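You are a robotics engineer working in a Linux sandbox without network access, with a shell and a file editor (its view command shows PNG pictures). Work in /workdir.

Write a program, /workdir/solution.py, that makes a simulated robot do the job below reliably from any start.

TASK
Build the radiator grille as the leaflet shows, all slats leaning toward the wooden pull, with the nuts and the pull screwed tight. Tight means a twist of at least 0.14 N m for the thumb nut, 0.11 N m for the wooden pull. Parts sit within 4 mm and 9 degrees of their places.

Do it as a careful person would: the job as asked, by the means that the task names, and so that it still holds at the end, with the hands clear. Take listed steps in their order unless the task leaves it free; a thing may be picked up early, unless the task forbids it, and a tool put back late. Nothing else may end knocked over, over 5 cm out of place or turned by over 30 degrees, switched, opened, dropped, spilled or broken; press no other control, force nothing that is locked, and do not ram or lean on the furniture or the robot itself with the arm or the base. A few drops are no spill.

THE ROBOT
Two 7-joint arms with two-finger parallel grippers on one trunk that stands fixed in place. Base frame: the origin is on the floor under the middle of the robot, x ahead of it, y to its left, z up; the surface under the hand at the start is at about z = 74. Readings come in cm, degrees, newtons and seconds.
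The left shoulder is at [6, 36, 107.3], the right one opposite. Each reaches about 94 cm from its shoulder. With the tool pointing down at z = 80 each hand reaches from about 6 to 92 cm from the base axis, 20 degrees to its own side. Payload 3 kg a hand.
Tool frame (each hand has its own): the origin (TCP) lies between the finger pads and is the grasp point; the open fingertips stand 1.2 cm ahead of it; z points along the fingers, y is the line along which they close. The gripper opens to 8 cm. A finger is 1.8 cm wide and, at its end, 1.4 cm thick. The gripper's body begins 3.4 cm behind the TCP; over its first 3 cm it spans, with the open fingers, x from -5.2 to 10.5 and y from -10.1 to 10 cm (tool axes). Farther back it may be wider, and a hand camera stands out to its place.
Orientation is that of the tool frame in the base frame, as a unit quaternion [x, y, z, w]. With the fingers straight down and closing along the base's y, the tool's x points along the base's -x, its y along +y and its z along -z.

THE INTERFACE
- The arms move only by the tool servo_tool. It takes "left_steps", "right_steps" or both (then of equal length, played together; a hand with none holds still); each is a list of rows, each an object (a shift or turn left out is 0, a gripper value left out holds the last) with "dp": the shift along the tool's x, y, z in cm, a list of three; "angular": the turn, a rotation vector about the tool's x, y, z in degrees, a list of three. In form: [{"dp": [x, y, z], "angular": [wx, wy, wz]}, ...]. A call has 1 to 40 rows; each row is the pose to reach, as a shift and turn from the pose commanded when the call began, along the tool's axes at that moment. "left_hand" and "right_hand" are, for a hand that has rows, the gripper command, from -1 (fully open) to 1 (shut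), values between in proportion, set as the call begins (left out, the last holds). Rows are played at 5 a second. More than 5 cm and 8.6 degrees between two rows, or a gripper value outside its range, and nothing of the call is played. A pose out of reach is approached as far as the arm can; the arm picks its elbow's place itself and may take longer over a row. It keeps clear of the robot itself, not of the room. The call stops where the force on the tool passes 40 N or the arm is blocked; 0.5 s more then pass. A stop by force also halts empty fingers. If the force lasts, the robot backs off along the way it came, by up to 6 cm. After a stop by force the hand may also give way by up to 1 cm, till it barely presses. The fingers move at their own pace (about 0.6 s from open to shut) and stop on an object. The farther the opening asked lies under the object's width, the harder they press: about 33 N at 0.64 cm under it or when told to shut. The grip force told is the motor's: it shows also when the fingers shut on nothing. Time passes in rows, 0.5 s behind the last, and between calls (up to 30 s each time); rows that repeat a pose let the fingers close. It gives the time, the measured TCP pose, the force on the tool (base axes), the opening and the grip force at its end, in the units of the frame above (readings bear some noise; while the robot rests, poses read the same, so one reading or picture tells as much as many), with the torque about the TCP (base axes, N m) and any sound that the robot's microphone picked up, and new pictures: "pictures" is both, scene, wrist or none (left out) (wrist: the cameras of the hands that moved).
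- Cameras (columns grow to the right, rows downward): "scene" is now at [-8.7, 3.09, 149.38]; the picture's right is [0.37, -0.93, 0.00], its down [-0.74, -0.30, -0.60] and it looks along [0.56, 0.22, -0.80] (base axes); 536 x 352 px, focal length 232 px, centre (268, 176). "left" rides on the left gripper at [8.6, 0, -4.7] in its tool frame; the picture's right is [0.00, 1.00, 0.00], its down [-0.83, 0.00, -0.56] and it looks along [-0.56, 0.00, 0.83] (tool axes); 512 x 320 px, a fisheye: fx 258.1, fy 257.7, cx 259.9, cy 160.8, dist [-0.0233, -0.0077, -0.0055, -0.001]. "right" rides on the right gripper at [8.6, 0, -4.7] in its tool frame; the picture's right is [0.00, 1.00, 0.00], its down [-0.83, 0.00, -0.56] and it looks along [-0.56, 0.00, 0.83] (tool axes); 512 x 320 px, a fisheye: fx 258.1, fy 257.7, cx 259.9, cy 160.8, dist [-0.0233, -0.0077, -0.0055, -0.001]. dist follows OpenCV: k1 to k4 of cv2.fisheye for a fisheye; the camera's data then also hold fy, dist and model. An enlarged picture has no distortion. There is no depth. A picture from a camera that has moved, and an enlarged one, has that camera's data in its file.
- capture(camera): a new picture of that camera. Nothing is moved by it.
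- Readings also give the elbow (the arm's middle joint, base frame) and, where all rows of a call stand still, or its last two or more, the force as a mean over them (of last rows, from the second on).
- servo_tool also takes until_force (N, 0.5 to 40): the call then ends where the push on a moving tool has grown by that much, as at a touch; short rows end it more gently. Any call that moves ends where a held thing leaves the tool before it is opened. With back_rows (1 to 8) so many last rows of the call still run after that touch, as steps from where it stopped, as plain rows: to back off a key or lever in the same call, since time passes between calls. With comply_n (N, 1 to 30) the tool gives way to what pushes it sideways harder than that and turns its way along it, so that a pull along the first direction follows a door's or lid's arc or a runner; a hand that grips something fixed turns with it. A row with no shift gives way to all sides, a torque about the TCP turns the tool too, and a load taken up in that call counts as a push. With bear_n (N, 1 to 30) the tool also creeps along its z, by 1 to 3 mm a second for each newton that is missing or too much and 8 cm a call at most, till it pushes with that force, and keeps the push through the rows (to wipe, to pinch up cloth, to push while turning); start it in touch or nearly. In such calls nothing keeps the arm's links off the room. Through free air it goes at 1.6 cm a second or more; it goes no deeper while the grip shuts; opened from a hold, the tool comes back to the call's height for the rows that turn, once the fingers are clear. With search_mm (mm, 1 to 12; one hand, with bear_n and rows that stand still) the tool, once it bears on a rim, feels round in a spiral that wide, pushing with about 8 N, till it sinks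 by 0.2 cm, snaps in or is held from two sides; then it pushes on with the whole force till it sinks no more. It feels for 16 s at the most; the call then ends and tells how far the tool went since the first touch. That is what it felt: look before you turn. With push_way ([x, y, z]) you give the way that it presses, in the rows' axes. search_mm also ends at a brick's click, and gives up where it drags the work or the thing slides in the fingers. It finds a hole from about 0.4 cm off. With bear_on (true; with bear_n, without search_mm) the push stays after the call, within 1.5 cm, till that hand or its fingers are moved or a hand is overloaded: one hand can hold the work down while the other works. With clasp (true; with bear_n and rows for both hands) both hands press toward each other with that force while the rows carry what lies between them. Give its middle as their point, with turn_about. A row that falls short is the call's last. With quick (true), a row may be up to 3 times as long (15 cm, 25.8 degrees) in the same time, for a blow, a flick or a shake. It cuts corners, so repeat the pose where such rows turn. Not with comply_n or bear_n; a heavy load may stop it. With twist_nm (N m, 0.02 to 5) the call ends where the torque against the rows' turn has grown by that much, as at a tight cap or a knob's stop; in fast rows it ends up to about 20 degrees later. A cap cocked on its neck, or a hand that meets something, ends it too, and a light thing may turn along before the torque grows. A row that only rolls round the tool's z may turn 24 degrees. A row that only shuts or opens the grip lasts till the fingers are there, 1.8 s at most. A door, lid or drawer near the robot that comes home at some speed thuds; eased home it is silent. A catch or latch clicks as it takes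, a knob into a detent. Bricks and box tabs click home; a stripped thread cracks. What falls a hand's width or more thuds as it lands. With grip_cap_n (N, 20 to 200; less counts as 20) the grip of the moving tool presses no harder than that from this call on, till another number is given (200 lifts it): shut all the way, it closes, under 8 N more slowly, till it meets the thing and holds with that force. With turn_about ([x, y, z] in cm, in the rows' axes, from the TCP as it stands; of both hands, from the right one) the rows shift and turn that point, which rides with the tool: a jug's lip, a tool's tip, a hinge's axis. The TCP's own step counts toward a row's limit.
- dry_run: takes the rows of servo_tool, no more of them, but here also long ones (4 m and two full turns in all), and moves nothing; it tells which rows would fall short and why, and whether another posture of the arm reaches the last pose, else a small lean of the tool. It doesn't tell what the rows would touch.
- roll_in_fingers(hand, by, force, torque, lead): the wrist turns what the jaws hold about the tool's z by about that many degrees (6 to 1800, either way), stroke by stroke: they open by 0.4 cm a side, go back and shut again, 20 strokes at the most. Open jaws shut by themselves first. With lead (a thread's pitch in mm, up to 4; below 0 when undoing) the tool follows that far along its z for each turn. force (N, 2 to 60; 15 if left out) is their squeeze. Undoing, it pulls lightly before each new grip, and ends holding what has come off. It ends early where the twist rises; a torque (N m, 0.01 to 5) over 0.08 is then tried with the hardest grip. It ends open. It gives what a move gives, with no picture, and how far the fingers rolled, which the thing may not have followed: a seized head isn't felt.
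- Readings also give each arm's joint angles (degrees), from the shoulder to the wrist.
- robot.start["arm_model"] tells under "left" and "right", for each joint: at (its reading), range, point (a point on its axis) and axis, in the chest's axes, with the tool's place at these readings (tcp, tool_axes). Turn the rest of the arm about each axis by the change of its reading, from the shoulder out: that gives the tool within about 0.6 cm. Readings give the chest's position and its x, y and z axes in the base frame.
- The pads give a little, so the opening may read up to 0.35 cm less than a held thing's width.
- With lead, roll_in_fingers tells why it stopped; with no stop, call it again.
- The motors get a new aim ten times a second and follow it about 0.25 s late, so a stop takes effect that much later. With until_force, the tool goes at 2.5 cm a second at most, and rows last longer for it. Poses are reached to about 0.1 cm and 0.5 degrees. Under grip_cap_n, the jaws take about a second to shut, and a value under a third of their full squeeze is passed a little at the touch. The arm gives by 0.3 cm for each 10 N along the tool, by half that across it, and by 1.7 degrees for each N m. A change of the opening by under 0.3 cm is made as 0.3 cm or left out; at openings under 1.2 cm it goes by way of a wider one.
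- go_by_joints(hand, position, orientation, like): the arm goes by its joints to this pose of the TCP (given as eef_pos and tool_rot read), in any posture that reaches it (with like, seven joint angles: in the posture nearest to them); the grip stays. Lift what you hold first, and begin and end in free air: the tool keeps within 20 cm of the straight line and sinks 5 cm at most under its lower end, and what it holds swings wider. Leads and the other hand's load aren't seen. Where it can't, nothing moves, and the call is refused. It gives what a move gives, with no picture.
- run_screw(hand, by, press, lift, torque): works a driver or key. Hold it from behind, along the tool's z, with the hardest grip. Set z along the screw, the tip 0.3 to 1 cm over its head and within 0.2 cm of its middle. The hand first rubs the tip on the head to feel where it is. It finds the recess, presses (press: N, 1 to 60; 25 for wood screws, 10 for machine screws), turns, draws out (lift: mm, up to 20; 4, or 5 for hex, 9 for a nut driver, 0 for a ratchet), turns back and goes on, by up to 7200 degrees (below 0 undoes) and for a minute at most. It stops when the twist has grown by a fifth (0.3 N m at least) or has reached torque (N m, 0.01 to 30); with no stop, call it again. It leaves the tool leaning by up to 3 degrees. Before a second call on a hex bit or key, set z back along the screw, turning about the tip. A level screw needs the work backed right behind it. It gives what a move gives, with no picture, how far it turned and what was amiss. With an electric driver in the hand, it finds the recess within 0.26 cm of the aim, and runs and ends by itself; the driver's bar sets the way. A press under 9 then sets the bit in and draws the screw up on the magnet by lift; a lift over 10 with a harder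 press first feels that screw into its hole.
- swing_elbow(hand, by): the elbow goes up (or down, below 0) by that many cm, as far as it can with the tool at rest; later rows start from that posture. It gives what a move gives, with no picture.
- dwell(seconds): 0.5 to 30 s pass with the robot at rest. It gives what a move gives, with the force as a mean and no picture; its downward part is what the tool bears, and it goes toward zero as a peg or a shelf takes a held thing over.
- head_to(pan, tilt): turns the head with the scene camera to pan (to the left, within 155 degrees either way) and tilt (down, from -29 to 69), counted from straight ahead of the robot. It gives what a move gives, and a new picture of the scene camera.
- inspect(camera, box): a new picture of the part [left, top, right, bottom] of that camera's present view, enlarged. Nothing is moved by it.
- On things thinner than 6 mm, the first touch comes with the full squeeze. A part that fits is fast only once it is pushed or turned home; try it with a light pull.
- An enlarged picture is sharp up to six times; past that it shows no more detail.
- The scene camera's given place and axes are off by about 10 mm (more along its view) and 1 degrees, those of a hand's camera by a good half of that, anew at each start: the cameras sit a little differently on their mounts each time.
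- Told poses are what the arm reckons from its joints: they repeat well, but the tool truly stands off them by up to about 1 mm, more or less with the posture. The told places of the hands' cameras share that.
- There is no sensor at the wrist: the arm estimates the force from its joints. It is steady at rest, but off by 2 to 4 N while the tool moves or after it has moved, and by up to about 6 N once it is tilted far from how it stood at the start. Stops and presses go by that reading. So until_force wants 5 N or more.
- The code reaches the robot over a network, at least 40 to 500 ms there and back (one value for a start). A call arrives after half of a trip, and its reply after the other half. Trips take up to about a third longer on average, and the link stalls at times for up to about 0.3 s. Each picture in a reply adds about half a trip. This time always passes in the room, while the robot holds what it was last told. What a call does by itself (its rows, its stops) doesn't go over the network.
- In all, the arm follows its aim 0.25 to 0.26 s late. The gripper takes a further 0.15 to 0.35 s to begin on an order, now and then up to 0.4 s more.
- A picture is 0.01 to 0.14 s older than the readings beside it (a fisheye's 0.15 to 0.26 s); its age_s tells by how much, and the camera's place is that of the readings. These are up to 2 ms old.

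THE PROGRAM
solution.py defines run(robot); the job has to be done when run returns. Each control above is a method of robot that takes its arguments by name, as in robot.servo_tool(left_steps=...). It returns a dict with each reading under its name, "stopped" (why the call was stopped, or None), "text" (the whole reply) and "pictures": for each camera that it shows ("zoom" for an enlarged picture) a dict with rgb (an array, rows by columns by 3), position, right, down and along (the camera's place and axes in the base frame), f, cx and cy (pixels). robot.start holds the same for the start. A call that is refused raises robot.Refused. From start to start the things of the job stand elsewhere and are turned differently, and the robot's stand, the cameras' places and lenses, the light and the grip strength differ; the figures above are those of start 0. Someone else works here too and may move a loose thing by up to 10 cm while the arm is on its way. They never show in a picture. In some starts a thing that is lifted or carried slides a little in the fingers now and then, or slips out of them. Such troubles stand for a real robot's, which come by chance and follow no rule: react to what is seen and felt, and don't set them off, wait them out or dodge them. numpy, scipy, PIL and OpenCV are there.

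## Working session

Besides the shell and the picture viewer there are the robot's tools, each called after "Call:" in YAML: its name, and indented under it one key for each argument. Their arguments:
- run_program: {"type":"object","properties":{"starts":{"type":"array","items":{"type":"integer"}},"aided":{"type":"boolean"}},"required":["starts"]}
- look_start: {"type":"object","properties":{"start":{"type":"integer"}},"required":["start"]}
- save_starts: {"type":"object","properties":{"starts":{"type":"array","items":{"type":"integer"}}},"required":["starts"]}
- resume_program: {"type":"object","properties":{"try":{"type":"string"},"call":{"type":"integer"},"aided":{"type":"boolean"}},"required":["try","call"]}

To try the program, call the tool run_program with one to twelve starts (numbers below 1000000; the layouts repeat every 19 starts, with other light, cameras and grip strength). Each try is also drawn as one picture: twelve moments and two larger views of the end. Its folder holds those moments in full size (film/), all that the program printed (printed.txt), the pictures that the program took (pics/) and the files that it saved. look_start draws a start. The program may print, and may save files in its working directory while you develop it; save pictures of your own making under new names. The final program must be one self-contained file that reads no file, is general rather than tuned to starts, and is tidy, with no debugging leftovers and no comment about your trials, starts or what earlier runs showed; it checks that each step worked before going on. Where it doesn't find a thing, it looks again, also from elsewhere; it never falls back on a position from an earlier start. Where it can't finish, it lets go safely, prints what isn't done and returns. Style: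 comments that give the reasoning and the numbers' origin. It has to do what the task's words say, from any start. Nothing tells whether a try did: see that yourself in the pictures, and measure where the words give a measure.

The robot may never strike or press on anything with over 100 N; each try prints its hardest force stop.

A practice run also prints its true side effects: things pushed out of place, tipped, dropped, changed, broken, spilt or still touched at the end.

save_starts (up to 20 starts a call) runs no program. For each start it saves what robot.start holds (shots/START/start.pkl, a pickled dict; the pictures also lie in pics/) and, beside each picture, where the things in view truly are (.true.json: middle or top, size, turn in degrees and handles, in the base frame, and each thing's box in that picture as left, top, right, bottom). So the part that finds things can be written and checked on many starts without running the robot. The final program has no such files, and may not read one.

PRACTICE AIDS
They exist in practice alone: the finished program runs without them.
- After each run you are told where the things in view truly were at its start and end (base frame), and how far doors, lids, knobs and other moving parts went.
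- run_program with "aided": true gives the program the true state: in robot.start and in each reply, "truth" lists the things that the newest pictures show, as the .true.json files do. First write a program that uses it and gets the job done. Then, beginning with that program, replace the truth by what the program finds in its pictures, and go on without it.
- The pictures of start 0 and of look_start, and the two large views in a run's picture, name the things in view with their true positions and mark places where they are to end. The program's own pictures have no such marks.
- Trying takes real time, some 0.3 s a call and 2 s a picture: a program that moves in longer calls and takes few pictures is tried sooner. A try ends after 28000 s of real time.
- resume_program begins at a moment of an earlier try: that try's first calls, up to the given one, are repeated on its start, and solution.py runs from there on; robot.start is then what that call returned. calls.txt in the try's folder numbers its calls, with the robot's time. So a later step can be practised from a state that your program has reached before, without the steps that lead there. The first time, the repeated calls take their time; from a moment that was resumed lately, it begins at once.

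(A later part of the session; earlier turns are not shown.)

```bash
cd /workdir/dev; cat src/35_body.py
```

```text
# ----------------------------------------------------------------------------------------------
# Moving the arms and taking pictures
# ----------------------------------------------------------------------------------------------

class Trouble(Exception):
    """A step didn't work out; the message says what was seen or felt."""


TIP = 1.2          # the fingertips stand this far ahead of the TCP
PALM = 3.4         # the gripper's body begins this far behind it
CARRY = 88.0       # at this height of the TCP, hand and load pass well over everything on the bench
BENCH_TOP = TABLE + STUD_TOP  # nothing of the kit stands higher
# The head, and the columns that carry the arms.
TRUNK = Balls([(-14, 0, 150), (-14, 0, 125), *((6, y, z) for y in (-36, 36) for z in (80, 94, 107))],
              [17, 15, 9, 9, 9, 9, 9, 9])


class Room:
    """What stands round the bench. Till the bench's edges have been seen, the room is taken to be tight."""

    def __init__(self):
        self.left, self.front = 59.0, 25.0
        self.leaflets = []

    def gaps(self, centres, radii):
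        # A wall runs along the bench's left edge; short of the bench, a window frame stands 8 cm out of it.
        x, y = centres[..., 0], centres[..., 1]
        gaps = np.minimum(self.left - y, np.hypot((x - self.front + 20).clip(0), (self.left - 8 - y).clip(0)))
        for leaflet in self.leaflets:
            gaps = np.minimum(gaps, leaflet.distance(centres))
        return gaps - radii


def above(pose):
    """The pose drawn back along the tool's z to the carrying height."""
    return pose.moved(z=(CARRY - pose.p[2]) / pose.R[2, 2])


def hand_shape(opening):
    """What the hand hides from its own camera."""
    shape = Shape()
    shape.block((-3.2, 3.2), (-10, 10), (-9, -PALM))
    for side in (-1, 1):
        sections = ((TIP + 0.05, -0.05, 1.5), (-0.9, -0.05, 1.9), (-PALM, 0.6, 2.9))
        shape.solid([(x, side * (opening / 2 + y), z) for z, *ys in sections for y in ys for x in (-1.05, 1.05)])
    return shape


class Arm:
    def __init__(self, body, side):
        self.body, self.side = body, side
        self.sign = 1 if side == "left" else -1
        self.chain = Chain(body.robot.start, side)
        self.mount = Mount(0.7, 0.7)  # the description gives a good half of 10 mm and 1 degree
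        self.note(body.robot.start)
        self.aim = self.pose          # the pose last commanded, from which servo rows count
        self.told_camera = self.pose.inverse() @ View(body.robot.start["pictures"][side], self.mount).told
        self.load = self.grip = None  # the thing in the fingers, and how it was taken
        self.hold = Pose()            # its pose in the tool's axes, as last seen
        # High up before its own shoulder, the arm is out of the way of the other arm and the head's camera.
        self.home = Pose((48, 36 * self.sign, 124), DOWN)
        postures = self.chain.postures(self.home)
        self.at_home = self.balls(postures[np.abs(postures[:, [0, 2, 4, 6]]).sum(1).argmin()])

    def note(self, reply):
        readings = {key[len(self.side) + 1:]: value for key, value in reply.items() if key.startswith(self.side)}
        self.pose = Pose(readings["eef_pos"], Rotation.from_quat(readings["tool_rot"]).as_matrix())
        self.joints = np.array(readings["joint angles"], float)
        self.opening, self.force = readings["grip_width"], np.array(readings["contact_force"])

    @property
    def other(self):
        return self.body.right if self is self.body.left else self.body.left

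    def cover(self, joints):
        """For rows of joint angles, the centres and radii of balls that cover the arm and its load."""
        p, R, centres = self.chain.forward(joints)
        if self.load is None:
            return centres, Chain.RADII
        line = self.hold.at(self.load.shape.along(np.linspace(-0.5, 0.5, 9)))
        return np.concatenate([centres, p[:, None] + line @ R.transpose(0, 2, 1)], 1), np.r_[Chain.RADII, [2] * 9]

    def balls(self, joints=None):
        (centres,), radii = self.cover((self.joints if joints is None else joints)[None])
        return Balls(centres, radii)

    def gaps(self, joints, travelling=False):
        """For rows of joint angles, the least distance from the arm and its load to anything else."""
        centres, radii = self.cover(joints)
        centres, radii = centres[:, 2:], radii[2:]  # the shoulder's two balls stay where they are
        hand = Chain.ARM.stop - 2
        other = self.other.balls() if travelling else self.other.at_home
        gaps = np.minimum(self.body.room.gaps(centres, radii), other.gaps(centres, radii))
        gaps[:, 2:] = np.minimum(gaps[:, 2:], TRUNK.gaps(centres[:, 2:], radii[2:]))
        # Down at the work, the hand's own way is checked part by part (Bench.clearance).
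        high = slice(None if travelling else hand)
        gaps[:, high] = np.minimum(gaps[:, high], (centres[..., 2] - radii - BENCH_TOP)[:, high])
        return gaps[:, high].min(1) if travelling else np.minimum(gaps[:, high].min(1), gaps[:, hand:].min(1) + 3)

    def plan(self, poses, start=None):
        """The best posture for the first of some poses that the tool is to pass on straight lines, and its cost."""
        later, later_costs = None, None
        for pose in reversed(poses):
            joints = self.chain.postures(pose)
            if not len(joints):
                return None, np.inf
            # Near a joint's end the servo swings the elbow about on its own, so ends are shunned;
            # an upright elbow and a plain wrist keep the arm out of the cameras' way.
            gaps = self.gaps(joints)
            costs = (((20 - self.chain.margins(joints)).clip(0) / 8) ** 2).sum(1) + ((6 - gaps).clip(0) / 2) ** 2
            costs += (joints[:, 2] / 60) ** 2 + (joints[:, 4] / 90) ** 2 + np.where(gaps < 0.5, np.inf, 0)
            if later is not None:
                costs += (later_costs + ((joints[:, None] - later) ** 2).sum(2) / 40 ** 2).min(1)
            later, later_costs = joints, costs
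        costs = costs / len(poses) + (0 if start is None else np.linalg.norm(joints - start, axis=1) / 150)
        return joints[costs.argmin()], costs.min()

    def route(self, goal):
        """The postures to pass on the way to the goal posture: go_by_joints turns all joints evenly."""
        def leg_gaps(a, b):
            path = a[:, None] + np.linspace(0, 1, 16)[:, None] * (b - a)[:, None]
            gaps = self.gaps(path.reshape(-1, 7), travelling=True).reshape(len(path), -1)
            # go_by_joints itself wants the tool within 20 cm of the straight line and sinking 5 cm at most.
            p = self.chain.forward(path.reshape(-1, 7))[0].reshape(len(path), -1, 3)
            swing = np.linalg.norm(p - np.linspace(p[:, 0], p[:, -1], 16, axis=1), axis=2).max(1)
            sink = np.minimum(p[:, 0, 2], p[:, -1, 2]) - p[:, :, 2].min(1)
            return np.where((swing < 17) & (sink < 4), gaps.min(1), -np.inf)

        start, goal = self.joints[None], goal[None]
        wanted = min(2.0, self.gaps(np.vstack([start, goal]), travelling=True).min() - 0.3)
        if leg_gaps(start, goal)[0] >= wanted:
            return []
        random = np.random.default_rng(0)
        for scatter in (10, 20, 35):
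            vias = start + (goal - start) * random.uniform(0.2, 0.8, (150, 1)) + random.normal(0, scatter, (150, 7))
            vias = vias[self.chain.margins(vias).min(1) > 5]
            vias = vias[np.minimum(leg_gaps(np.repeat(start, len(vias), 0), vias), leg_gaps(vias, goal)) >= wanted]
            if len(vias):
                lengths = np.linalg.norm(vias - start, axis=1) + np.linalg.norm(vias - goal, axis=1)
                return [vias[lengths.argmin()]]
        raise Trouble(f"the {self.side} arm finds no free way")

    def travel(self, pose, *then):
        """Goes by the joints to a pose in free air, in a posture that also suits the poses that follow."""
        self.rise()
        goal, cost = self.plan([pose, *then], self.joints)
        if cost == np.inf:
            raise Trouble(f"the {self.side} hand can't reach {pose.p.round()}")
        vias = self.route(goal)
        self.body.trace(self.side, "travel", pose.p, "cost", cost, np.array([*vias, goal]).round())  #DBG
        for via in vias:
            self.go(via)
        self.go(goal, pose)

    def go(self, joints, pose=None, halvings=2):
        """One leg of a route. If the robot finds no way for it, it is asked for half the way at a time."""
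        if pose is None:
            (p,), (R,), _ = self.chain.forward(joints[None])
            pose = Pose(p, R)
        try:
            reply = self.body.call("go_by_joints", hand=self.side, position=pose.p.tolist(), like=joints.tolist(),
                                   orientation=Rotation.from_matrix(pose.R).as_quat().tolist())
        except Trouble:
            log("   refused", halvings, self.joints, joints)  #DBG
            if not halvings:
                raise
            self.go((self.joints + joints) / 2, None, halvings - 1)
            return self.go(joints, pose, halvings - 1)
        self.aim = self.pose if reply["stopped"] else pose
        if reply["stopped"]:
            raise Trouble(reply["stopped"])

    def servo(self, poses, opening=None, **options):
        """Plays poses as servo rows. Returns why the call was stopped, or None."""
        steps = [self.aim.step_to(pose) for pose in poses]
        options[self.side + "_steps"] = [{"dp": s[:3].tolist(), "angular": np.degrees(s[3:]).tolist()} for s in steps]
        if opening is not None:
            options[self.side + "_hand"] = float(1 - opening / 4)
        start, way = self.aim, steps[-1][:3]
        reply = self.body.call("servo_tool", **options)
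        fell_short = "approached as far" in reply["text"]
        self.aim = self.pose if reply["stopped"] or fell_short else poses[-1]
        if "on the row's line" in reply["text"]:  # after a touch, the robot's own aim stays on the line it was given
            self.aim = start.stepped(steps[-1] * (start.local(self.pose.p) @ way) / (way @ way + 1e-9))
        self.body.trace("   servo", len(poses), self.pose.p, "err", self.pose.p - poses[-1].p, np.degrees(poses[-1].step_to(self.pose)[3:]), "F", self.force, "w", self.opening, reply[self.side + "_gripper_force"])  #DBG
        return reply["stopped"] or ("out of reach" if fell_short else None)

    def line(self, goal, pace):
        """Rows along a straight line that start and end gently, with at most pace cm or 6 degrees between two."""
        distance, angle = self.aim.apart(goal)
        count = int(np.clip(np.ceil(np.pi / 2 * max(distance / pace, angle / 6)), 2, 38))
        step = self.aim.step_to(goal)
        return [self.aim.stepped(step * (1 - np.cos(np.pi * (k + 1) / count)) / 2) for k in range(count)]

    def slide(self, goal, pace=3.0, **options):
        """A straight move through what should be free air."""
        stopped = self.servo(self.line(goal, pace), **options)
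        if stopped:
            raise Trouble(stopped)

    def feel(self, goal, force, pace=0.4):
        """A slow straight move that ends at a touch. Returns how many cm short of the goal it ended."""
        self.servo(self.line(goal, pace), until_force=force)
        return self.pose.apart(goal)[0]

    def roll(self, degrees, advance=0.0, **options):
        """Turns the tool about its z by under half a turn, at the 24 degrees a row that a pure roll may take."""
        count = int(abs(degrees) / 23.5) + 1
        shares = np.arange(1, count + 1) / count
        stopped = self.servo([self.aim.turned(Z, degrees * s).moved(z=advance * s) for s in shares], **options)
        self.body.trace("   roll", round(degrees), self.joints)  #DBG
        if stopped:
            raise Trouble(stopped)

    def roll_to(self, goal):
        """Rolls back to a pose on the tool's axis, against the way of tightening even after more than half a turn."""
        between = self.aim.inverse() @ goal
        degrees = wrap(between.yaw + 90) - 90
        parts = int(abs(degrees) / 178) + 1
        for _ in range(parts):
            self.roll(degrees / parts, between.p[2] / parts)

    def set_opening(self, opening):
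        self.servo([self.aim], opening)

    def rise(self):
        """Back out to where the arm may travel."""
        if self.aim.p[2] < CARRY - 2.5:
            self.slide(above(self.aim))

    def park(self):
        if self.aim.apart(self.home)[0] > 1:
            self.travel(self.home)

    def viewpoint(self, target, distance, yaw, pitch):
        """A pose from which the camera looks at a point, as near the wished yaw and pitch as the arm reaches."""
        camera = self.told_camera @ self.mount.pose
        choices = []
        for more_yaw, more_pitch in product((0, -20, 20, -45, 45), (0, -15, 15, -30)):
            R = turn(Z, yaw + more_yaw) @ turn(Y, pitch + more_pitch) @ DOWN
            pose = Pose(target - R @ camera.at((0, 0, distance)), R)
            pose.p[2] = max(pose.p[2], CARRY)
            choices.append((self.plan([pose])[1] + (abs(more_yaw) + abs(more_pitch)) / 15, pose))
            if choices[-1][0] < 1.5:
                break
        return least(choices)[1]

    def look(self, points=None):
        """A picture from the hand's camera; with points, enlarged round them."""
        self.body.settle()
        hands = [Thing("hand", hand_shape(arm.opening), arm.pose) for arm in self.body.arms]
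        balls = self.other.balls()
        forearm = Balls(balls.centres[Chain.ARM], balls.radii[Chain.ARM])
        return self.body.picture(self.side, self.mount, [*hands, forearm], points)


class Body:
    """The robot as a whole. Every reply brings both arms' readings up to date."""

    def __init__(self, robot):
        self.robot, self.room = robot, Room()
        self.arms = self.left, self.right = Arm(self, "left"), Arm(self, "right")
        self.mount = Mount(1.2, 1.2)  # the head's camera is off by about 10 mm and 1 degree
        self.whole = {name: View(picture, Mount(0, 0)) for name, picture in robot.start["pictures"].items()}
        self.still = True

    def trace(self, *a):  #DBG
        with open("trace.txt", "a") as f: print(round(getattr(self, "clock", 0)), *a, file=f)  #DBG
    def call(self, name, **arguments):
        self.calls = getattr(self, "calls", 0) + 1  #DBG
        try:
            reply = getattr(self.robot, name)(**arguments)
        except self.robot.Refused as refusal:
            raise Trouble(f"{name} was refused: {refusal}") from None
        for arm in self.arms:
            arm.note(reply)
            if "commanded pose is now the measured" in reply["text"]:
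                arm.aim = arm.pose
            if arm.load is not None:
                arm.load.pose = arm.pose @ arm.hold
        self.still = name == "dwell"
        notes = [l for l in reply["text"].splitlines() if not l.startswith(("left_", "right_", "clock", "chest", "head", "stops so", "left joints", "right joints"))]  #DBG
        self.clock = reply["clock"]  #DBG
        if notes: log("   [%s %.0fs]" % (name, reply["clock"]), " | ".join(notes)[:230])  #DBG
        if "left the tool" in (reply["stopped"] or ""):
            raise Trouble("a part has slipped out of the fingers")
        return reply

    def settle(self):
        """A move returns while the arm still creeps by half a millimetre, and pictures are a quarter second old."""
        if not self.still:
            self.call("dwell", seconds=0.5)

    def picture(self, camera, mount, blockers, points):
        self.calls = getattr(self, "calls", 0) + 1  #DBG
        if points is None:
            return View(self.robot.capture(camera=camera)["pictures"][camera], mount, blockers)
        whole = self.whole[camera]
        if camera != "scene":
            arm = getattr(self, camera)
            whole.told = arm.pose @ arm.told_camera
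        whole.mount = mount
        size = np.array(whole.rgb.shape[1::-1])
        pixels = whole.project(np.asarray(points, float)).clip(0, size)
        half = np.maximum(np.ptp(pixels, axis=0) / 2 + 2, size / 12)  # sharp up to six times
        middle = (pixels.min(0) + pixels.max(0)) / 2
        box = np.r_[(middle - half).clip(0, size), (middle + half).clip(0, size)].round().astype(int)
        return View(self.robot.inspect(camera=camera, box=box.tolist())["pictures"]["zoom"], mount, blockers)

    def aim_head(self, pan, tilt):
        self.whole["scene"] = View(self.call("head_to", pan=pan, tilt=tilt)["pictures"]["scene"], self.mount)

    def look(self, points):
        """An enlarged picture of some points from the head's camera."""
        self.settle()
        return self.picture("scene", self.mount, [arm.balls() for arm in self.arms], points)
```

```bash
cd /workdir/dev; cat src/40_bench.py
```

```text
# ----------------------------------------------------------------------------------------------
# What lies where
# ----------------------------------------------------------------------------------------------

AREA = ((18, -40), (92, 78))   # the part of the bench that is searched: about what the arms can reach
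MIDDLE = np.array([48, 0, TABLE])  # both hands reach here with ease
KIT = {"strip": 2, "rail": 2, "slat": SLOTS, "pull": 1, "nut": 4}
MATCH = 0.55                   # a shape in its true place finds well over this share of its edges
CLUTTER_TOP = 3.5              # the other things on the bench (tea boxes, card) are no higher
# The hands' cameras look at these places for what the head can't see, behind a shoulder or behind a part.
LOOKOUTS = {"left": [(36, 54), (62, 52), (68, 30), (42, 26)], "right": [(68, 4), (68, -22), (42, -24), (42, 0)]}


def corners_of(things, margin=0.0):
    """The corners of the things' bounding boxes."""
    boxes = [(thing.pose, thing.shape.bounds[0] - margin, thing.shape.bounds[1] + margin) for thing in things]
    return np.vstack([pose.at(list(product(*zip(low, high)))) for pose, low, high in boxes])


def in_a_row(slats):
    """The largest set of these slats that stands side by side."""
    rows = [[other for other in slats if abs(wrap(other.pose.yaw - slat.pose.yaw, 180)) < 6
             and abs(slat.pose.local(other.pose.p)[0]) < 3] for slat in slats]
    return max(rows, key=len, default=[])


def hand_boxes(opening):
    """Boxes round the hand in the tool's axes, drawn out backward along the way in; measured in pictures of it."""
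    boxes = [((-2.3, -10.1, -30), (2.3, 10.1, -PALM)), ((-3.3, -10.5, -30), (3.3, 10.5, -8)),  # the body
             ((-5.2, -1.9, -30), (0, 1.9, -4.8)), ((6.7, -1.6, -30), (10.5, 1.6, -4))]         # a block, the camera
    for front, thickness in ((TIP, 1.45), (0.2, 1.7), (-0.9, 2.3)):
        boxes += [((-0.9, opening / 2, -30), (0.9, opening / 2 + thickness, front)),
                  ((-0.9, -opening / 2 - thickness, -30), (0.9, -opening / 2, front))]
    return np.array(boxes)


class Bench:
    def __init__(self, body):
        self.body = body
        self.frame = None
        self.loose, self.fitted = [], []      # the parts that wait, and those in the grille
        self.holders = []                     # the slats' rack and the strips' stand
        self.clutter = np.zeros((0, 3))       # points on whatever else stands on the bench

    @property
    def things(self):
        return [self.frame, *self.fitted, *self.loose, *self.body.room.leaflets, *self.holders]

    def others(self, *these):
        return [thing for thing in self.things if thing not in these]

    def waiting(self, name):
        return [thing for thing in self.loose if thing.name == name]

    def uppermost(self, name):
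        """The waiting parts of a kind; if some lie on the frame or on other parts, those alone."""
        def in_the_way(thing):
            lowered = part(name, thing.pose.shifted(-1.2 * Z))
            return overlap(thing, self.frame) or any(
                other.middle[2] < thing.middle[2] - 0.5 and overlap(lowered, other) for other in self.loose)

        return list(filter(in_the_way, self.waiting(name))) or self.waiting(name)

    def missing(self):
        """How many parts of each kind aren't accounted for."""
        counts = {name: count - sum(thing.name == name for thing in self.things) for name, count in KIT.items()}
        return {name: count for name, count in counts.items() if count > 0}

    def grille(self, *more):
        """The frame with what is in it, to be fitted to pictures as one: it slides on the bench at a light push.

        Slats and strips have too much play in their places to tell where it is.
        """
        rails = [thing for thing in self.fitted if thing.name == "rail"]
        return Group([self.frame, *rails], ON_TABLE, riders=[*self.fitted, *more])

    def overview(self):
        """The bench from the head, in four enlarged parts, with both arms out of the way."""
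        for arm in self.body.arms:
            arm.park()
        return [self.body.look(list(product(xs, ys, (TABLE, TABLE + 3))))
                for xs in ((16, 56), (52, 94)) for ys in ((-40, 21), (17, 80))]

    def get_bearings(self, pan, tilt):
        """Finds the frame and the room, learns on the frame how the three cameras truly sit, and finds the kit."""
        body = self.body
        for arm in body.right, body.left:
            arm.park()
        body.aim_head(pan, tilt)
        views = self.overview()
        self.frame = self.sight_frame(views, AREA)
        self.map_room(views)
        self.calibrate(body.left)
        self.calibrate(body.right)
        views = self.overview()
        align(views[:1], [self.sight_frame(views, AREA).pose], Group([self.frame], FIXED + 1e-6))
        share, = fit(views, [Group([self.frame], FIXED)], mounts=[body.mount], reaches=ROUGH)
        log("scene share", share, body.mount.pose.p, np.degrees(Pose().step_to(body.mount.pose)[3:]))  #DBG
        if share < 0.7:
            raise Trouble("the head's camera and the hands' don't agree on the frame")
        self.map_room(views)
        self.take_stock(views)

    def sight_frame(self, views, area):
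        """The frame as these views show it, turned the same way round as it was last seen."""
        found = sightings("frame", views, area, [], 1)
        if not found:
            raise Trouble("the frame isn't to be seen")
        frame, = found
        if self.frame is not None and abs(wrap(frame.pose.yaw - self.frame.pose.yaw)) > 90:
            frame.pose = frame.pose.turned(Z, 180)
        return frame

    def map_room(self, views):
        views, room = [self.body.whole["scene"], *views], self.body.room
        room.front, room.left = bench_edges(views, ((10, -40), (92, 90)))
        room.leaflets = find_leaflets(views)
        log("room", room.front, room.left, [(l.pose.p[:2], round(l.pose.yaw)) for l in room.leaflets])  #DBG

    def calibrate(self, arm):
        """Only with the right mount do views from different sides put the frame in one place."""
        frame, views, poses = self.frame, [], []
        frame.pose = flat(*frame.pose.p[:2], TABLE, frame.pose.yaw)
        outward = heading(frame.pose.p - arm.chain.points[0])
        for swing, pitch, along in ((0, 20, 0), (-55, 10, 4), (-25, 0, -5), (25, 25, 5), (60, 10, -4)):
            with suppress(Trouble):  # three good views are enough
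                arm.travel(arm.viewpoint(frame.pose.at((along, 0, FRAME_BED)), 27, outward + swing, pitch))
                view = arm.look(corners_of([frame], 2))
                poses.append(self.sight_frame([view], around(frame.pose.p, 40)).pose)
                views.append(view)
        if len(views) < 3:
            raise Trouble(f"the {arm.side} camera doesn't see the frame")
        align(views, poses, Group([frame], ON_TABLE + 1e-6))
        share, = fit(views, [Group([frame], ON_TABLE)], mounts=[arm.mount], reaches=ROUGH)
        log(arm.side, len(views), "share", share, "mount", arm.mount.pose.p, np.degrees(Pose().step_to(arm.mount.pose)[3:]), "frame", frame.pose.p, frame.pose.yaw)  #DBG
        if share < 0.7:
            raise Trouble(f"the {arm.side} camera's views of the frame don't agree")
        # The pull's stud is grey; at the other end the same spot shows red wood.
        spots = [frame.pose.at([(end * PULL_STUD_X, 0, FRAME_BED + z) for z in (0.2, 0.4, 0.6)]) for end in (1, -1)]
        redness = [np.median([tint(view.colours(view.project(spot)[None]))[..., 1] for view in views
                              if view.sees(spot).all()]) for spot in spots]
        log("stud redness", np.array(redness))  #DBG
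        if redness[0] > redness[1]:
            frame.pose = frame.pose.turned(Z, 180)
        arm.park()

    def find_grille(self, views):
        """It is where it was, or else at one of the red-brown outlines of its size round there."""
        grille, before = self.grille(), self.frame.pose
        plan = Map(views, TABLE + 2, around(before.p, 36))
        outlines = plan.rectangles(37, 20, cv2.dilate(plan.like("frame"), np.ones((45, 45))), plan.bare, 3)
        # An outline may be some 4 cm off, which is more than the fit makes up for among so many like edges.
        guesses = [flat(x, y, TABLE, yaw).moved(along, across) for _, x, y, yaw in outlines
                   for along, across in product((0, -3.5, 3.5), (0, -2, 2))]
        results = [(-0.65, Pose(before.p))]
        for guess in [before, *guesses]:
            grille.put(flat(*guess.p, wrap(guess.yaw - before.yaw, 180)))
            share, = fit(views, [grille], self.fitted, reaches=WIDE)
            log("survey: grille", share, self.frame.pose.p, self.frame.pose.yaw)  #DBG
            if share > 0.78:
                return
            results.append((-share, grille.pose))
        grille.put(least(results)[1])
        if least(results) is results[0]:
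            raise Trouble("the frame isn't to be seen")

    def take_stock(self, views):
        """Finds the parts as they are laid out: in the head's views, then with the hands' cameras."""
        self.find_missing(views, AREA)
        for arm in self.body.arms:
            for x, y in LOOKOUTS[arm.side]:
                if self.missing():
                    target = np.array([x, y, TABLE])
                    arm.travel(arm.viewpoint(target, 28, heading(target - arm.chain.points[0]), 20))
                    self.find_missing([arm.look()], around(target, 26))
            arm.park()
        for name, holder in ("strip", "stand"), ("slat", "rack"):
            poses = [thing.pose for thing in self.waiting(name)]
            if len(poses) > 1 and all(known.name != holder for known in self.holders):
                x, y, _ = np.mean([pose.p for pose in poses], 0)
                self.holders.append(part(holder, flat(x, y, TABLE, poses[0].yaw)))
        self.map_clutter(views)

    def find_missing(self, views, area):
        """Each kind found explains away a part of the picture, so the large parts come first."""
        for name, count in self.missing().items():
            found = sightings(name, views, area, self.things, count + 2 * (name == "slat"))
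            if name == "slat":  # other pale edges can pass for a slat, but they don't stand in the rack's row
                row = in_a_row(self.waiting(name) + found)
                found = [slat for slat in found if slat in row]
            self.loose += found[:count]
            log(name, [(t.pose.p[:2].round(1).tolist(), round(t.pose.yaw), round(float(t.sureness), 2)) for t in found])  #DBG

    def map_clutter(self, views):
        plan = Map(views, TABLE, AREA)
        strange = plan.seen & ~plan.bare & ~plan.cover(self.things, 1.5)
        strange = cv2.morphologyEx(strange.astype(np.uint8), cv2.MORPH_OPEN, np.ones((7, 7))) > 0
        points = plan.points[::3, ::3][strange[::3, ::3]]
        self.clutter = points[points[:, 0] > self.body.room.front + 1] + CLUTTER_TOP * Z

    def survey(self, thing):
        """After a mishap with a part: where is everything now? Returns the close views of where that part was."""
        views = self.overview()
        self.find_grille(views)
        # What was known stays, unless the pictures show it gone.
        gone = [other for other in self.loose if not overlap(other, self.frame) and fit(
            views, [Group([part(other.name, other.pose)], ON_TABLE / 10)], self.others(other), unseen=1)[0] < MATCH]
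        log("survey: gone", [(t.name, t.middle.round()) for t in gone])  #DBG
        self.forget(*gone)
        close_views = self.seek(thing)
        self.find_missing(views, AREA)
        # The head's pictures don't tell a part that is lying askew, nor one on the frame.
        for other in [*gone, part(thing.name, self.frame.pose)]:
            if other.name in self.missing() and other not in self.loose:
                self.seek(other)
        self.map_clutter(views)
        return close_views

    def forget(self, *things):
        self.loose = [thing for thing in self.loose if thing not in things]

    def look_round(self, site, reach):
        """Close views of a site: from straight above, from both sides and from the robot's side."""
        arm, views = min(self.body.arms, key=lambda arm: np.linalg.norm(arm.home.p - site)), []
        arm.other.park()
        for swing, pitch in (0, 32), (-55, 5), (55, 5), (0, -10):
            with suppress(Trouble):  # some of them may be out of reach
                arm.travel(arm.viewpoint(site, 1.5 * reach, heading(site - arm.chain.points[0]) + swing, pitch))
                across = (arm.pose @ arm.told_camera).R.T[:2]
                views.append(arm.look(site + reach * np.vstack([across, -across])))
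        return views

    def seek(self, thing):
        """Finds anew how a part lies near where it was last, and how its neighbours do. Returns the views."""
        site, reach = np.r_[thing.middle[:2], TABLE + 2], 23 if thing.name in ("rail", "strip") else 17
        views, lost = self.look_round(site, reach), [thing]
        if len(views) < 2:
            return views
        self.forget(thing)
        for other in self.frame, *self.holders, *self.loose:
            if np.linalg.norm(other.skin - site, axis=1).min() > reach - 5:
                continue
            if other is self.frame:
                fit(views, [self.grille()], self.things, reaches=ROUGH)
            elif not self.refit(views, other, ON_TABLE / 3, 0.5):
                lost += [other] if other in self.loose else []
        self.forget(*lost)
        self.seeks = getattr(self, "seeks", 0) + 1; dump(self, "k%d.pkl" % self.seeks); pickle.dump(dict(name=thing.name, site=site, reach=reach, was=(thing.pose.p, thing.pose.R), side=[a.side for a in self.body.arms if a.mount is views[0].mount][0], views=[(v.rgb.astype(np.uint8), v.told.p, v.told.R, v.focal, v.centre) for v in views]), open("v%d.pkl" % self.seeks, "wb"))  #DBG
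        for thing in lost:
            if thing.name in self.missing():
                found = fallen(thing, [Clues(view, self.things, site, reach + 5) for view in views], self.things)
                log("seek", self.seeks, thing.name, "from", thing.middle, "found", found.middle, "up", found.pose.R[2], found.dbg, "sure", found.sureness)  #DBG
                if found.sureness > FOUND:
                    thing.pose = found.pose
                    self.loose.append(thing)
        return views

    def refit(self, views, thing, spread, doubt):
        """Fits a thing that should be within doubt cm of where it was seen. Returns whether it is there."""
        before = thing.pose
        guesses = [before.shifted((x, y, 0)) for x, y in product((0, -doubt, doubt), repeat=2)]
        share = best_fit(views, thing, guesses, spread, self.others(thing))
        log("  sight", thing.name, share, thing.pose.p, thing.pose.yaw, "moved", np.array(before.apart(thing.pose)))  #DBG
        if share < MATCH:
            thing.pose = before
        return share >= MATCH

    def search(self, name):
        """Goes over the whole bench for a part that has got away."""
        for x, y in sorted(product((34, 55, 76), range(-30, 55, 21)), key=lambda at: np.hypot(at[0] - 45, at[1] - 15)):
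            self.seek(part(name, flat(x, y, TABLE)))
            if self.waiting(name):
                return
        raise Trouble(f"no {name} is to be seen")

    def clearance(self, pose, opening, ignore=()):
        """The least distance from the hand at a pose, and on its way in along its z, to anything on the bench."""
        points = pose.local(np.vstack([self.clutter, *(thing.skin for thing in self.others(*ignore))]))
        points = points[np.abs(points[:, :2]).max(1) < 14]
        boxes = hand_boxes(opening)
        gaps = [box_distance(points, low, high).min(initial=3) for low, high in boxes]
        outline = pose.at([corner for low, high in boxes for corner in product(*zip(low, high))])
        # The bench's height is known better than anything on it, so the hand may come nearer to it.
        return min(*gaps, 3 * (outline[:, 2].min() - TABLE), self.body.room.gaps(outline, 0).min())

    def room_round(self, thing, floor):
        """A function that tells how near points are to other things, as far as those reach higher than a floor."""
        points = np.vstack([self.clutter, self.clutter - 2.5 * Z, *(other.skin for other in self.others(thing))])
        tree, room = KDTree(points[points[:, 2] > floor]), self.body.room
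        return lambda at: min(tree.query(at)[0].min(), room.gaps(at, 0).min(), at[:, 0].min() - room.front)

    def free_spots(self, thing, rest):
        """Poses for a thing on bare bench, with room for the fingers; those within both arms' reach come first."""
        room_at = self.room_round(thing, 0)
        places = sorted(product(range(26, 72, 2), range(-30, 48, 2)), key=lambda at: np.linalg.norm(at - MIDDLE[:2]))
        for place, yaw in product(places, range(0, 360, 15)):
            pose = flat(*place, TABLE, yaw) @ rest
            spine = pose.at(thing.shape.spine)
            if room_at(spine) > 3.3 and box_distance(self.frame.pose.local(spine), *self.frame.shape.bounds).min() > 0:
                yield pose

    def way_out(self, thing):
        """The shift along the bench that takes a part farthest into the open, and toward the middle."""
        room_at = self.room_round(thing, thing.skin[:, 2].min() + 0.3)  # what is lower than that bears it
        choices, now = [], min(room_at(thing.spine), 2.0)
        for yaw, length in product(range(0, 360, 20), (2.0, 3.5, 5.0)):
            way = length * turn(Z, yaw)[:, 0]
            rooms = [room_at(thing.spine + share * way) for share in (0.25, 0.5, 0.75, 1)]
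            rubs = max(0, now - min(rooms))
            choices.append((10 * rubs - min(rooms[-1], 4) + 0.2 * np.linalg.norm(thing.middle + way - MIDDLE), way))
        return least(choices)[1]
```

```bash
cd /workdir/dev; cat src/50_skills.py
```

```text
# ----------------------------------------------------------------------------------------------
# Where the parts go, and how they can be held
# ----------------------------------------------------------------------------------------------

def slat_seat(k):
    middle = Pose((slot_middle(k, 1.74), 0, FRAME_BED + 1.74), turn(Y, LEAN))  # its lower corner on the slot's floor
    return middle.turned(Z, 90).moved(z=-SLAT_HEIGHT / 2)


# The places in the frame, in the leaflet's order. The slats go in from the end far from the pull.
SEATS = {"rail": [flat(0, side * STUD_Y, FRAME_BED) for side in (-1, 1)],
         "slat": [slat_seat(k) for k in range(SLOTS)],
         "strip": [flat(0, side * STUD_Y, FRAME_BED + RAIL_HEIGHT) for side in (-1, 1)],
         "nut": [flat(end * STUD_X, side * STUD_Y, FRAME_BED + RAIL_HEIGHT + STRIP_HEIGHT)
                 for end in (-1, 1) for side in (-1, 1)],
         "pull": [flat(PULL_STUD_X, 0, FRAME_BED)]}


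def symmetry(name, step, flips):
    """The turns that leave a part as it was: about its z by steps, and upside down."""
    middle = SHAPES[name].middle
    return [Pose(middle).turned(X, flip).turned(Z, yaw).moved(*-middle) for flip in flips for yaw in range(0, 360, step)]


SYMMETRY = {"rail": [Pose()], "strip": symmetry("strip", 180, (0, 180)), "slat": symmetry("slat", 180, (0, 180)),
            "nut": symmetry("nut", 30, (0, 180)), "pull": symmetry("pull", 30, [0])}


class Grip:
    """A tool pose in a part's axes, and the part's width there; a width of 0 is a press with the shut fingers.

    With then, the other hand takes over by that grip. The toll counts against a grip when one is chosen.
    A part that lies askew may turn in the jaws, down to its narrowest.
    """

    def __init__(self, pose, width, then=None, toll=0.0, narrowest=None):
        self.pose, self.width, self.then, self.toll = pose, width, then, toll
        self.narrowest, self.opening = narrowest or width, width + 0.8 if width else 0.0


def from_above(x, height, yaw=0.0):
    return flat(x, 0, height, yaw) @ Pose(R=DOWN)


# The grips by which parts are fitted. The fingertips stay clear of what is under or beside the part in its
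# seat. A rail is held by a tooth; slat and strip so that an end shows in the hand's camera, and a slide with it.
# A slat's second, higher grip clears one that has fallen flat beside it.
GRIPS = {"rail": [Grip(from_above(-0.9, RAIL_HEIGHT, yaw), 2.2) for yaw in (0, 180)],
         "slat": [Grip(from_above(-1, SLAT_HEIGHT), 0.6), Grip(from_above(-1, SLAT_HEIGHT + 0.5), 0.6, toll=2)],
         "strip": [Grip(from_above(-9, TIP + 0.15), 2.2)],
         "nut": [Grip(from_above(0, TIP + 0.15), 2.2)],
         "pull": [Grip(from_above(0, 4.5, 180), 2.8)]}


def from_the_side(name, bite, side=1):
    """A grip on a bar that lies on its side, 8 cm along from its first grip, with the fingers bite cm over it."""
    _, half_width, height = SHAPES[name].bounds[1]
    then = GRIPS[name][0]
    pose = Pose((then.pose.p[0] + 8, side * (half_width + TIP - bite), height / 2), turn(X, side * 90))
    return Grip(pose, height, then, toll=4 * max(0, 1 - bite))


# A part that lies the wrong way up is taken by one hand and handed to the other, a rail on its back twice.
# The cameras point away from each other, which leaves about 1.5 cm between the hands.
TURNING_GRIPS = {"rail": [from_the_side("rail", 1.6), from_the_side("rail", 1.6, -1),
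                          Grip(flat(-0.9, 0, 0.3, 180), 2.2, from_the_side("rail", 1.6))],
                 "slat": [from_the_side("slat", 1.0), from_the_side("slat", 0.45)],
                 "strip": [from_the_side("strip", 1.6), from_the_side("strip", 0.9)],
                 "nut": [],
                 "pull": [Grip(LYING_PULL.inverse() @ from_above(0.85 - PULL_HEIGHT / 2, TIP + 0.2), 2.2, *GRIPS["pull"])]}

TILTS = (0, 12, -15, 24, 35, 45, 53)  # above 0 lifts the camera; beyond these, camera or body would touch the bench


def askew(tilt, lean=0.0):
    """The hand pointing down, then tilted about the line of its fingers, and leaning so as to lift one of them."""
    return from_above(0, 0).turned(Y, tilt).turned(X, lean)


def fingertips(opening):
    """The corners of each finger's end, in the tool's axes; the first two are those of its pad."""
    return np.array([[(x, side * (opening / 2 + y), TIP) for y in (0, 1.4) for x in (-0.9, 0.9)] for side in (-1, 1)])


def footings(thing):
    """Level poses at places along a part, each with a toll and, in its axes, the part's top 2 cm between the pads."""
    axis = thing.pose.R[:, 0 if thing.name in BARS else 2]
    shares = {"nut": [0], "pull": [-0.35, 0.35]}.get(thing.name, [0, -0.2, 0.2, -0.35, 0.35])
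    for place, yaw in product(thing.pose.at(thing.shape.along(shares)), range(0, 360, 15 if abs(axis[2]) > 0.95 else 90)):
        spot = flat(*place, heading(axis) + yaw)
        slab = spot.local(thing.skin)
        slab = slab[(np.abs(slab[:, :2]) < (0.9, 4.5)).all(1)]
        yield 0.4 * np.linalg.norm(place - thing.middle), spot, slab[slab[:, 2] > slab[:, 2].max() - 2]


def makeshifts(thing):
    """Grips for a part however it lies, by which to bring it to a free spot; failing those, presses to drag it by."""
    narrowest = np.ptp(thing.shape.bounds, axis=0).min()
    for toll, spot, slab in footings(thing):
        spot, (_, right, _), (_, left, top) = thing.pose.inverse() @ spot, slab.min(0), slab.max(0)
        width, crest = left - right, slab[slab[:, 2] > top - 0.15].mean(0)
        # The pads have to reach down to the widest part. A nut that is held by its faces can't be laid flat.
        bites = [bite for bite in (1.8, 1.4, 1.0, 0.7, 0.45)
                 if width < 6 and np.ptp(slab[slab[:, 2] > top - bite + 0.2, 1]) > width - 0.15]
        toll += 5 * (thing.name == "nut" and width < 2)
        for tilt, lean in product(TILTS, (0, -10, 10, -20, 20)):
            hand, more = askew(tilt, lean), toll + abs(tilt) / 15 + abs(lean) / 4
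            higher_tip = hand.at(fingertips(width)[:, :2])[..., 2].min(1).max()
            for bite in bites if abs(lean) < 15 else ():
                pose = spot @ hand.shifted((0, (left + right) / 2, top - bite - higher_tip))
                yield Grip(pose, width, toll=10 + more + 2 * (1.8 - bite), narrowest=narrowest)
            tips = hand.at(np.vstack(fingertips(0)))
            yield Grip(spot @ hand.shifted(crest - tips[tips[:, 2] < tips[:, 2].min() + 0.1].mean(0)), 0, toll=24 + more)


def unrest(name, R):
    """By how many degrees a part that is turned like this is off a way of lying from which it can be fitted."""
    if name in BARS:
        return abs(np.degrees(np.arcsin(R[2, 0])))
    tip = np.degrees(np.arccos(R[2, 2].clip(-1, 1)))
    return min(tip, abs(tip - (180 if name == "nut" else 90 - PULL_SLOPE)))


# ----------------------------------------------------------------------------------------------
# Getting a part into the right hand
# ----------------------------------------------------------------------------------------------

TOUCH = 7.0     # N; the force reading is off by up to 4 N while the tool moves
CRAMPED = 20.0  # the effort of a pose that is taken only where there is no other
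# A part shifts along the pads and turns about the line between them. Across them it only seems to, by the
# camera's own error, which then applies to the frame in the same picture too.
IN_HAND = np.array([0.5, 0.3, 0.3, 0.005, 0.05, 0.01])
SLIDES = [Pose(), *(Pose((x, 0, z), turn(Y, tilt)) for x, z, tilt in product((-0.25, 0.25), (-0.2, 0.2), (-3, 3)))]


class Handler:
    def __init__(self, robot):
        self.body = Body(robot)
        self.bench = Bench(self.body)
        self.piece = None  # the part that is being worked on
        self.spoilt = []   # tool poses at which a grip has failed or a drag has been tried

    def effort(self, arm, thing, pose, grip):
        """How awkward it is to take a thing, or let it go, at a pose; infinite where it can't be done."""
        tool = pose @ grip.pose
        if tool.R[2, 2] > -0.55:  # if the hand leans farther, the wrist is down among the things on the bench
            return np.inf
        room = self.bench.clearance(tool, grip.opening, [thing])
        if room < -0.3:  # the hand's boxes are about that much larger than the hand
            return np.inf
        failures = sum(np.less(tool.apart(tried), (0.8, 12)).all() for tried in self.spoilt)
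        return arm.plan([above(tool), tool])[1] + 10 * max(0, 0.5 - room) + CRAMPED * (room < 0) + grip.toll + 8 * failures

    def easiest(self, arm, thing, pose, grip):
        """Of the poses that are as good as this one for the thing, the (effort, pose) that suits the arm best."""
        return least((self.effort(arm, thing, pose @ same, grip), pose @ same) for same in SYMMETRY[thing.name])

    def choose(self, things, seats):
        """Shares the things out among the seats, and returns the easiest pair as (thing, way).

        The way is (effort, arm, grip, the thing's pose, its place); its effort is infinite where no hand reaches both.
        """
        frame, ways = self.bench.frame.pose, [[(np.inf,)] * len(seats) for _ in things]
        for arm, grip in product(self.body.arms, GRIPS[things[0].name]):
            takes = [self.easiest(arm, thing, thing.pose, grip) for thing in things]
            puts = [self.easiest(arm, things[0], frame @ seat, grip) for seat in seats]
            for (i, (take, pose)), (k, (put, place)) in product(enumerate(takes), enumerate(puts)):
                ways[i][k] = least([ways[i][k], (take + put, arm, grip, pose, place)])
        pairs = zip(*linear_sum_assignment([[min(way[0], 200) for way in row] for row in ways]))
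        return min(((things[i], ways[i][k]) for i, k in pairs), key=lambda pair: pair[1][0])

    def fetch(self, name, seats):
        """Gets a part into a hand that can fit it in one of the seats. Returns that arm and the seat."""
        frame = self.bench.frame
        for leg in range(6):
            if not self.bench.waiting(name):
                self.bench.search(name)
            things = self.bench.uppermost(name)
            self.piece, (effort, *way) = self.choose(things, seats)
            if effort < (np.inf if leg else CRAMPED):
                arm, grip, self.piece.pose, place = way
                log("choose", arm.side, name, self.piece.pose.p, round((self.piece.pose @ grip.pose).yaw), "place", place.p, round((place @ grip.pose).yaw), "cost", effort)  #DBG
                seat = frame.pose.inverse() @ place
                self.take(arm, self.piece, grip)
                return arm, seat
            effort, self.piece, *way = least(self.any_way(thing) for thing in things)
            if effort == np.inf:
                raise Trouble(f"no hand can get at the {name}")
            arm, grip, self.piece.pose = way
            log("somehow", arm.side, name, self.piece.middle, "up", self.piece.pose.R[2], "tool z", (self.piece.pose @ grip.pose).R[:, 2], "width", grip.width, "then", grip.then is not None, "toll", grip.toll, "cost", effort)  #DBG
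            if grip.width:
                self.take(arm, self.piece, grip)
                while arm.grip.then:
                    arm = self.hand_over(arm)
                if arm.grip in GRIPS[name]:
                    effort, place = least(self.easiest(arm, self.piece, frame.pose @ seat, arm.grip) for seat in seats)
                    if effort < np.inf:
                        return arm, frame.pose.inverse() @ place
                self.set_down(arm)
            else:
                self.drag(arm, self.piece, grip)
            if grip not in GRIPS[name]:
                self.bench.seek(self.piece)
        raise Trouble(f"no hand reaches both the {name} and its place")

    def any_way(self, thing):
        """For a part that has to be turned, freed or passed to the other arm: (effort, it, arm, grip, its pose)."""
        options = [(grip, thing.pose @ same) for grip in GRIPS[thing.name] + TURNING_GRIPS[thing.name]
                   for same in SYMMETRY[thing.name]] + [(grip, thing.pose) for grip in makeshifts(thing)]
        best, way_out = (np.inf, thing), self.bench.way_out(thing)
        for (grip, pose), arm in product(sorted(options, key=lambda option: option[0].toll), self.body.arms):
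            if best[0] < grip.toll + 3 * (grip.toll > 5):  # no easier one is to come
                break
            effort = self.effort(arm, thing, pose, grip)
            if effort < best[0] and not grip.width:
                effort = max(effort, self.effort(arm, thing, pose.shifted(way_out), grip))
            best = least([best, (effort, thing, arm, grip, pose)])
        return best

    def approach(self, arm, thing, grip):
        """Brings the fingers close over a part, and looks from there and on the way where just it lies."""
        arm.other.park()
        arm.travel(above(thing.pose @ grip.pose).moved(x=2), thing.pose @ grip.pose)
        arm.set_opening(grip.opening)
        self.sight(thing, arm.look(corners_of([thing], 2)), ON_TABLE, 0.6)
        arm.slide((thing.pose @ grip.pose).moved(z=-2.5))
        self.sight(thing, arm.look(), ON_TABLE / 30, 0.3)
        self.spoilt.append(thing.pose @ grip.pose)

    def sight(self, thing, view, spread, doubt):
        if not self.bench.refit([view], thing, spread, doubt):
            raise Trouble(f"the {thing.name} isn't where it was seen")

    def take(self, arm, thing, grip):
        self.approach(arm, thing, grip)
        if arm.feel(thing.pose @ grip.pose, TOUCH) > 0.3:
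            raise Trouble(f"the fingers met something on the way down to the {thing.name}")
        self.grasp(arm, thing, grip)
        self.spoilt.pop()
        arm.rise()
        self.check_load(arm)

    def drag(self, arm, thing, grip):
        """Presses on a part with the shut fingers, which cling better than the bench, and draws it into the open."""
        way = self.bench.way_out(thing)
        self.approach(arm, thing, grip)
        arm.slide((thing.pose @ grip.pose).shifted(0.7 * Z))
        arm.feel((thing.pose @ grip.pose).shifted(-0.5 * Z), TOUCH, 0.15)
        arm.servo([arm.aim.shifted(way * share - 0.15 * Z) for share in np.linspace(0, 1, 14)])  # that makes 5 N
        log("  dragged", way, arm.force)  #DBG
        thing.pose = thing.pose.shifted(way)
        arm.slide(arm.aim.shifted(Z), 0.5)

    def grasp(self, arm, thing, grip):
        arm.set_opening(0)
        if not self.holds(arm, grip):
            raise Trouble(f"the fingers shut to {arm.opening} cm, which isn't the {thing.name}'s width")
        arm.load, arm.grip, arm.hold = thing, grip, arm.pose.inverse() @ thing.pose

    @staticmethod
    def holds(arm, grip):
        return grip.narrowest - 0.45 < arm.opening < grip.width + 0.15  # the pads give, so it reads a little less

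    def check_load(self, arm):
        if not self.holds(arm, arm.grip):
            raise Trouble(f"the fingers stand at {arm.opening} cm: the {arm.load.name} isn't held as it was")

    def look_at_load(self, arm, grille=False):
        """Sees how the part sits in the fingers; with the grille in the same picture, the camera's errors cancel."""
        view, thing = arm.look(), arm.load
        self.check_load(arm)
        before, held = self.bench.frame.pose, arm.hold  #DBG
        share = best_fit([view], thing, [arm.pose @ slide @ arm.hold for slide in SLIDES], IN_HAND, [], arm.pose)
        if share < MATCH:
            raise Trouble(f"the {thing.name} has shifted in the fingers")
        arm.hold = arm.pose.inverse() @ thing.pose
        shares = fit([view], [self.bench.grille()], self.bench.things, reaches=ROUGH) if grille else [1]
        log("  load", share, shares[0], "frame moved", (self.bench.frame.pose.p - before.p)[:2], self.bench.frame.pose.yaw - before.yaw, "slid", arm.hold.p - held.p, np.degrees(Rotation.from_matrix(arm.hold.R @ held.R.T).as_rotvec()))  #DBG
        if shares[0] < MATCH:
            raise Trouble("the frame isn't where it was seen")

    def let_go(self, arm):
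        arm.load = None
        arm.set_opening(arm.grip.opening)
        arm.slide(arm.aim.moved(z=-3))

    def hand_over(self, giver):
        """The hands meet in a V over the middle of the bench. Returns the arm that has the part afterwards."""
        taker, thing, grip = giver.other, giver.load, giver.grip.then
        tools = giver.grip.pose, grip.pose
        level = Rotation.align_vectors([-Z], [unit(tools[0].R[:, 2] + tools[1].R[:, 2])])[0].as_matrix()
        choices = [(np.inf,)]
        for x, yaw in product((46, 54), range(0, 360, 20)):
            pose = flat(x, 0, CARRY + 2, yaw) @ Pose(R=level)
            giving, give = giver.plan([pose @ tools[0]])
            taking, take = taker.plan([(pose @ tools[1]).moved(z=-9), pose @ tools[1]])
            if give + take < np.inf:
                gap = giver.balls(giving).gaps(taker.balls(taking).centres[Chain.ARM], Chain.RADII[Chain.ARM]).min()
                choices.append((give + take + max(0, 12 - gap), pose))
        effort, *pose = least(choices)
        if effort == np.inf:
            raise Trouble("the hands can't meet")
        log("hand over", pose[0].p, "cost", effort)  #DBG
        giver.travel(pose[0] @ tools[0])
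        taker.set_opening(grip.opening + (thing.name in BARS))  # a bar may have sagged in the giver's fingers
        taker.travel((thing.pose @ grip.pose).moved(z=-9), thing.pose @ grip.pose)
        self.look_at_load(giver)
        goal = thing.pose @ grip.pose
        taker.slide(goal.moved(z=-3.5))
        if taker.feel(goal, TOUCH) > 0.3:
            raise Trouble(f"the {taker.side} hand met something on its way to the {thing.name}")
        self.grasp(taker, thing, grip)
        self.let_go(giver)
        giver.slide(giver.aim.moved(z=-6))
        giver.park()
        self.check_load(taker)
        return taker

    def set_down(self, arm):
        """Lays the load on a free spot of the bench, if possible one where either hand can take it."""
        thing, held, choices = arm.load, Grip(arm.hold.inverse(), arm.grip.width), [(np.inf,)]
        # The hand's tilt levels a bar; it tips a nut on its rim, or the pull on its head, so far that they fall over.
        hand = min(map(askew, range(min(TILTS), max(TILTS) + 1)), key=lambda hand: unrest(thing.name, hand.R @ arm.hold.R))
        rest = part(thing.name, hand @ arm.hold)
        lowest = min(rest.skin[:, 2].min(), hand.at(fingertips(held.opening))[..., 2].min() - 0.2)
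        for pose in islice(self.bench.free_spots(thing, rest.pose.shifted(-np.r_[rest.middle[:2], lowest])), 0, 700, 7):
            effort, lying = self.effort(arm, thing, pose, held), settled(part(thing.name, pose))
            if effort < np.inf:
                effort += sum(min(20, *(self.easiest(either, thing, lying, grip)[0] for grip in
                                        GRIPS[thing.name] + TURNING_GRIPS[thing.name])) for either in self.body.arms)
                choices.append((effort, pose, lying))
            if least(choices)[0] < 8 + len(choices) / 2:
                break
        effort, *way = least(choices)
        if effort == np.inf:
            raise Trouble(f"there is no free spot for the {thing.name}")
        goal = way[0] @ held.pose
        log("set down", thing.name, way[0].p, way[0].yaw, "tool z", goal.R[:, 2], "cost", effort, len(choices))  #DBG
        arm.other.park()
        arm.travel(above(goal), goal)
        arm.slide(goal.shifted(2 * Z))
        arm.feel(goal.shifted(-0.3 * Z), TOUCH, 0.3)
        self.let_go(arm)
        thing.pose = way[1]
```

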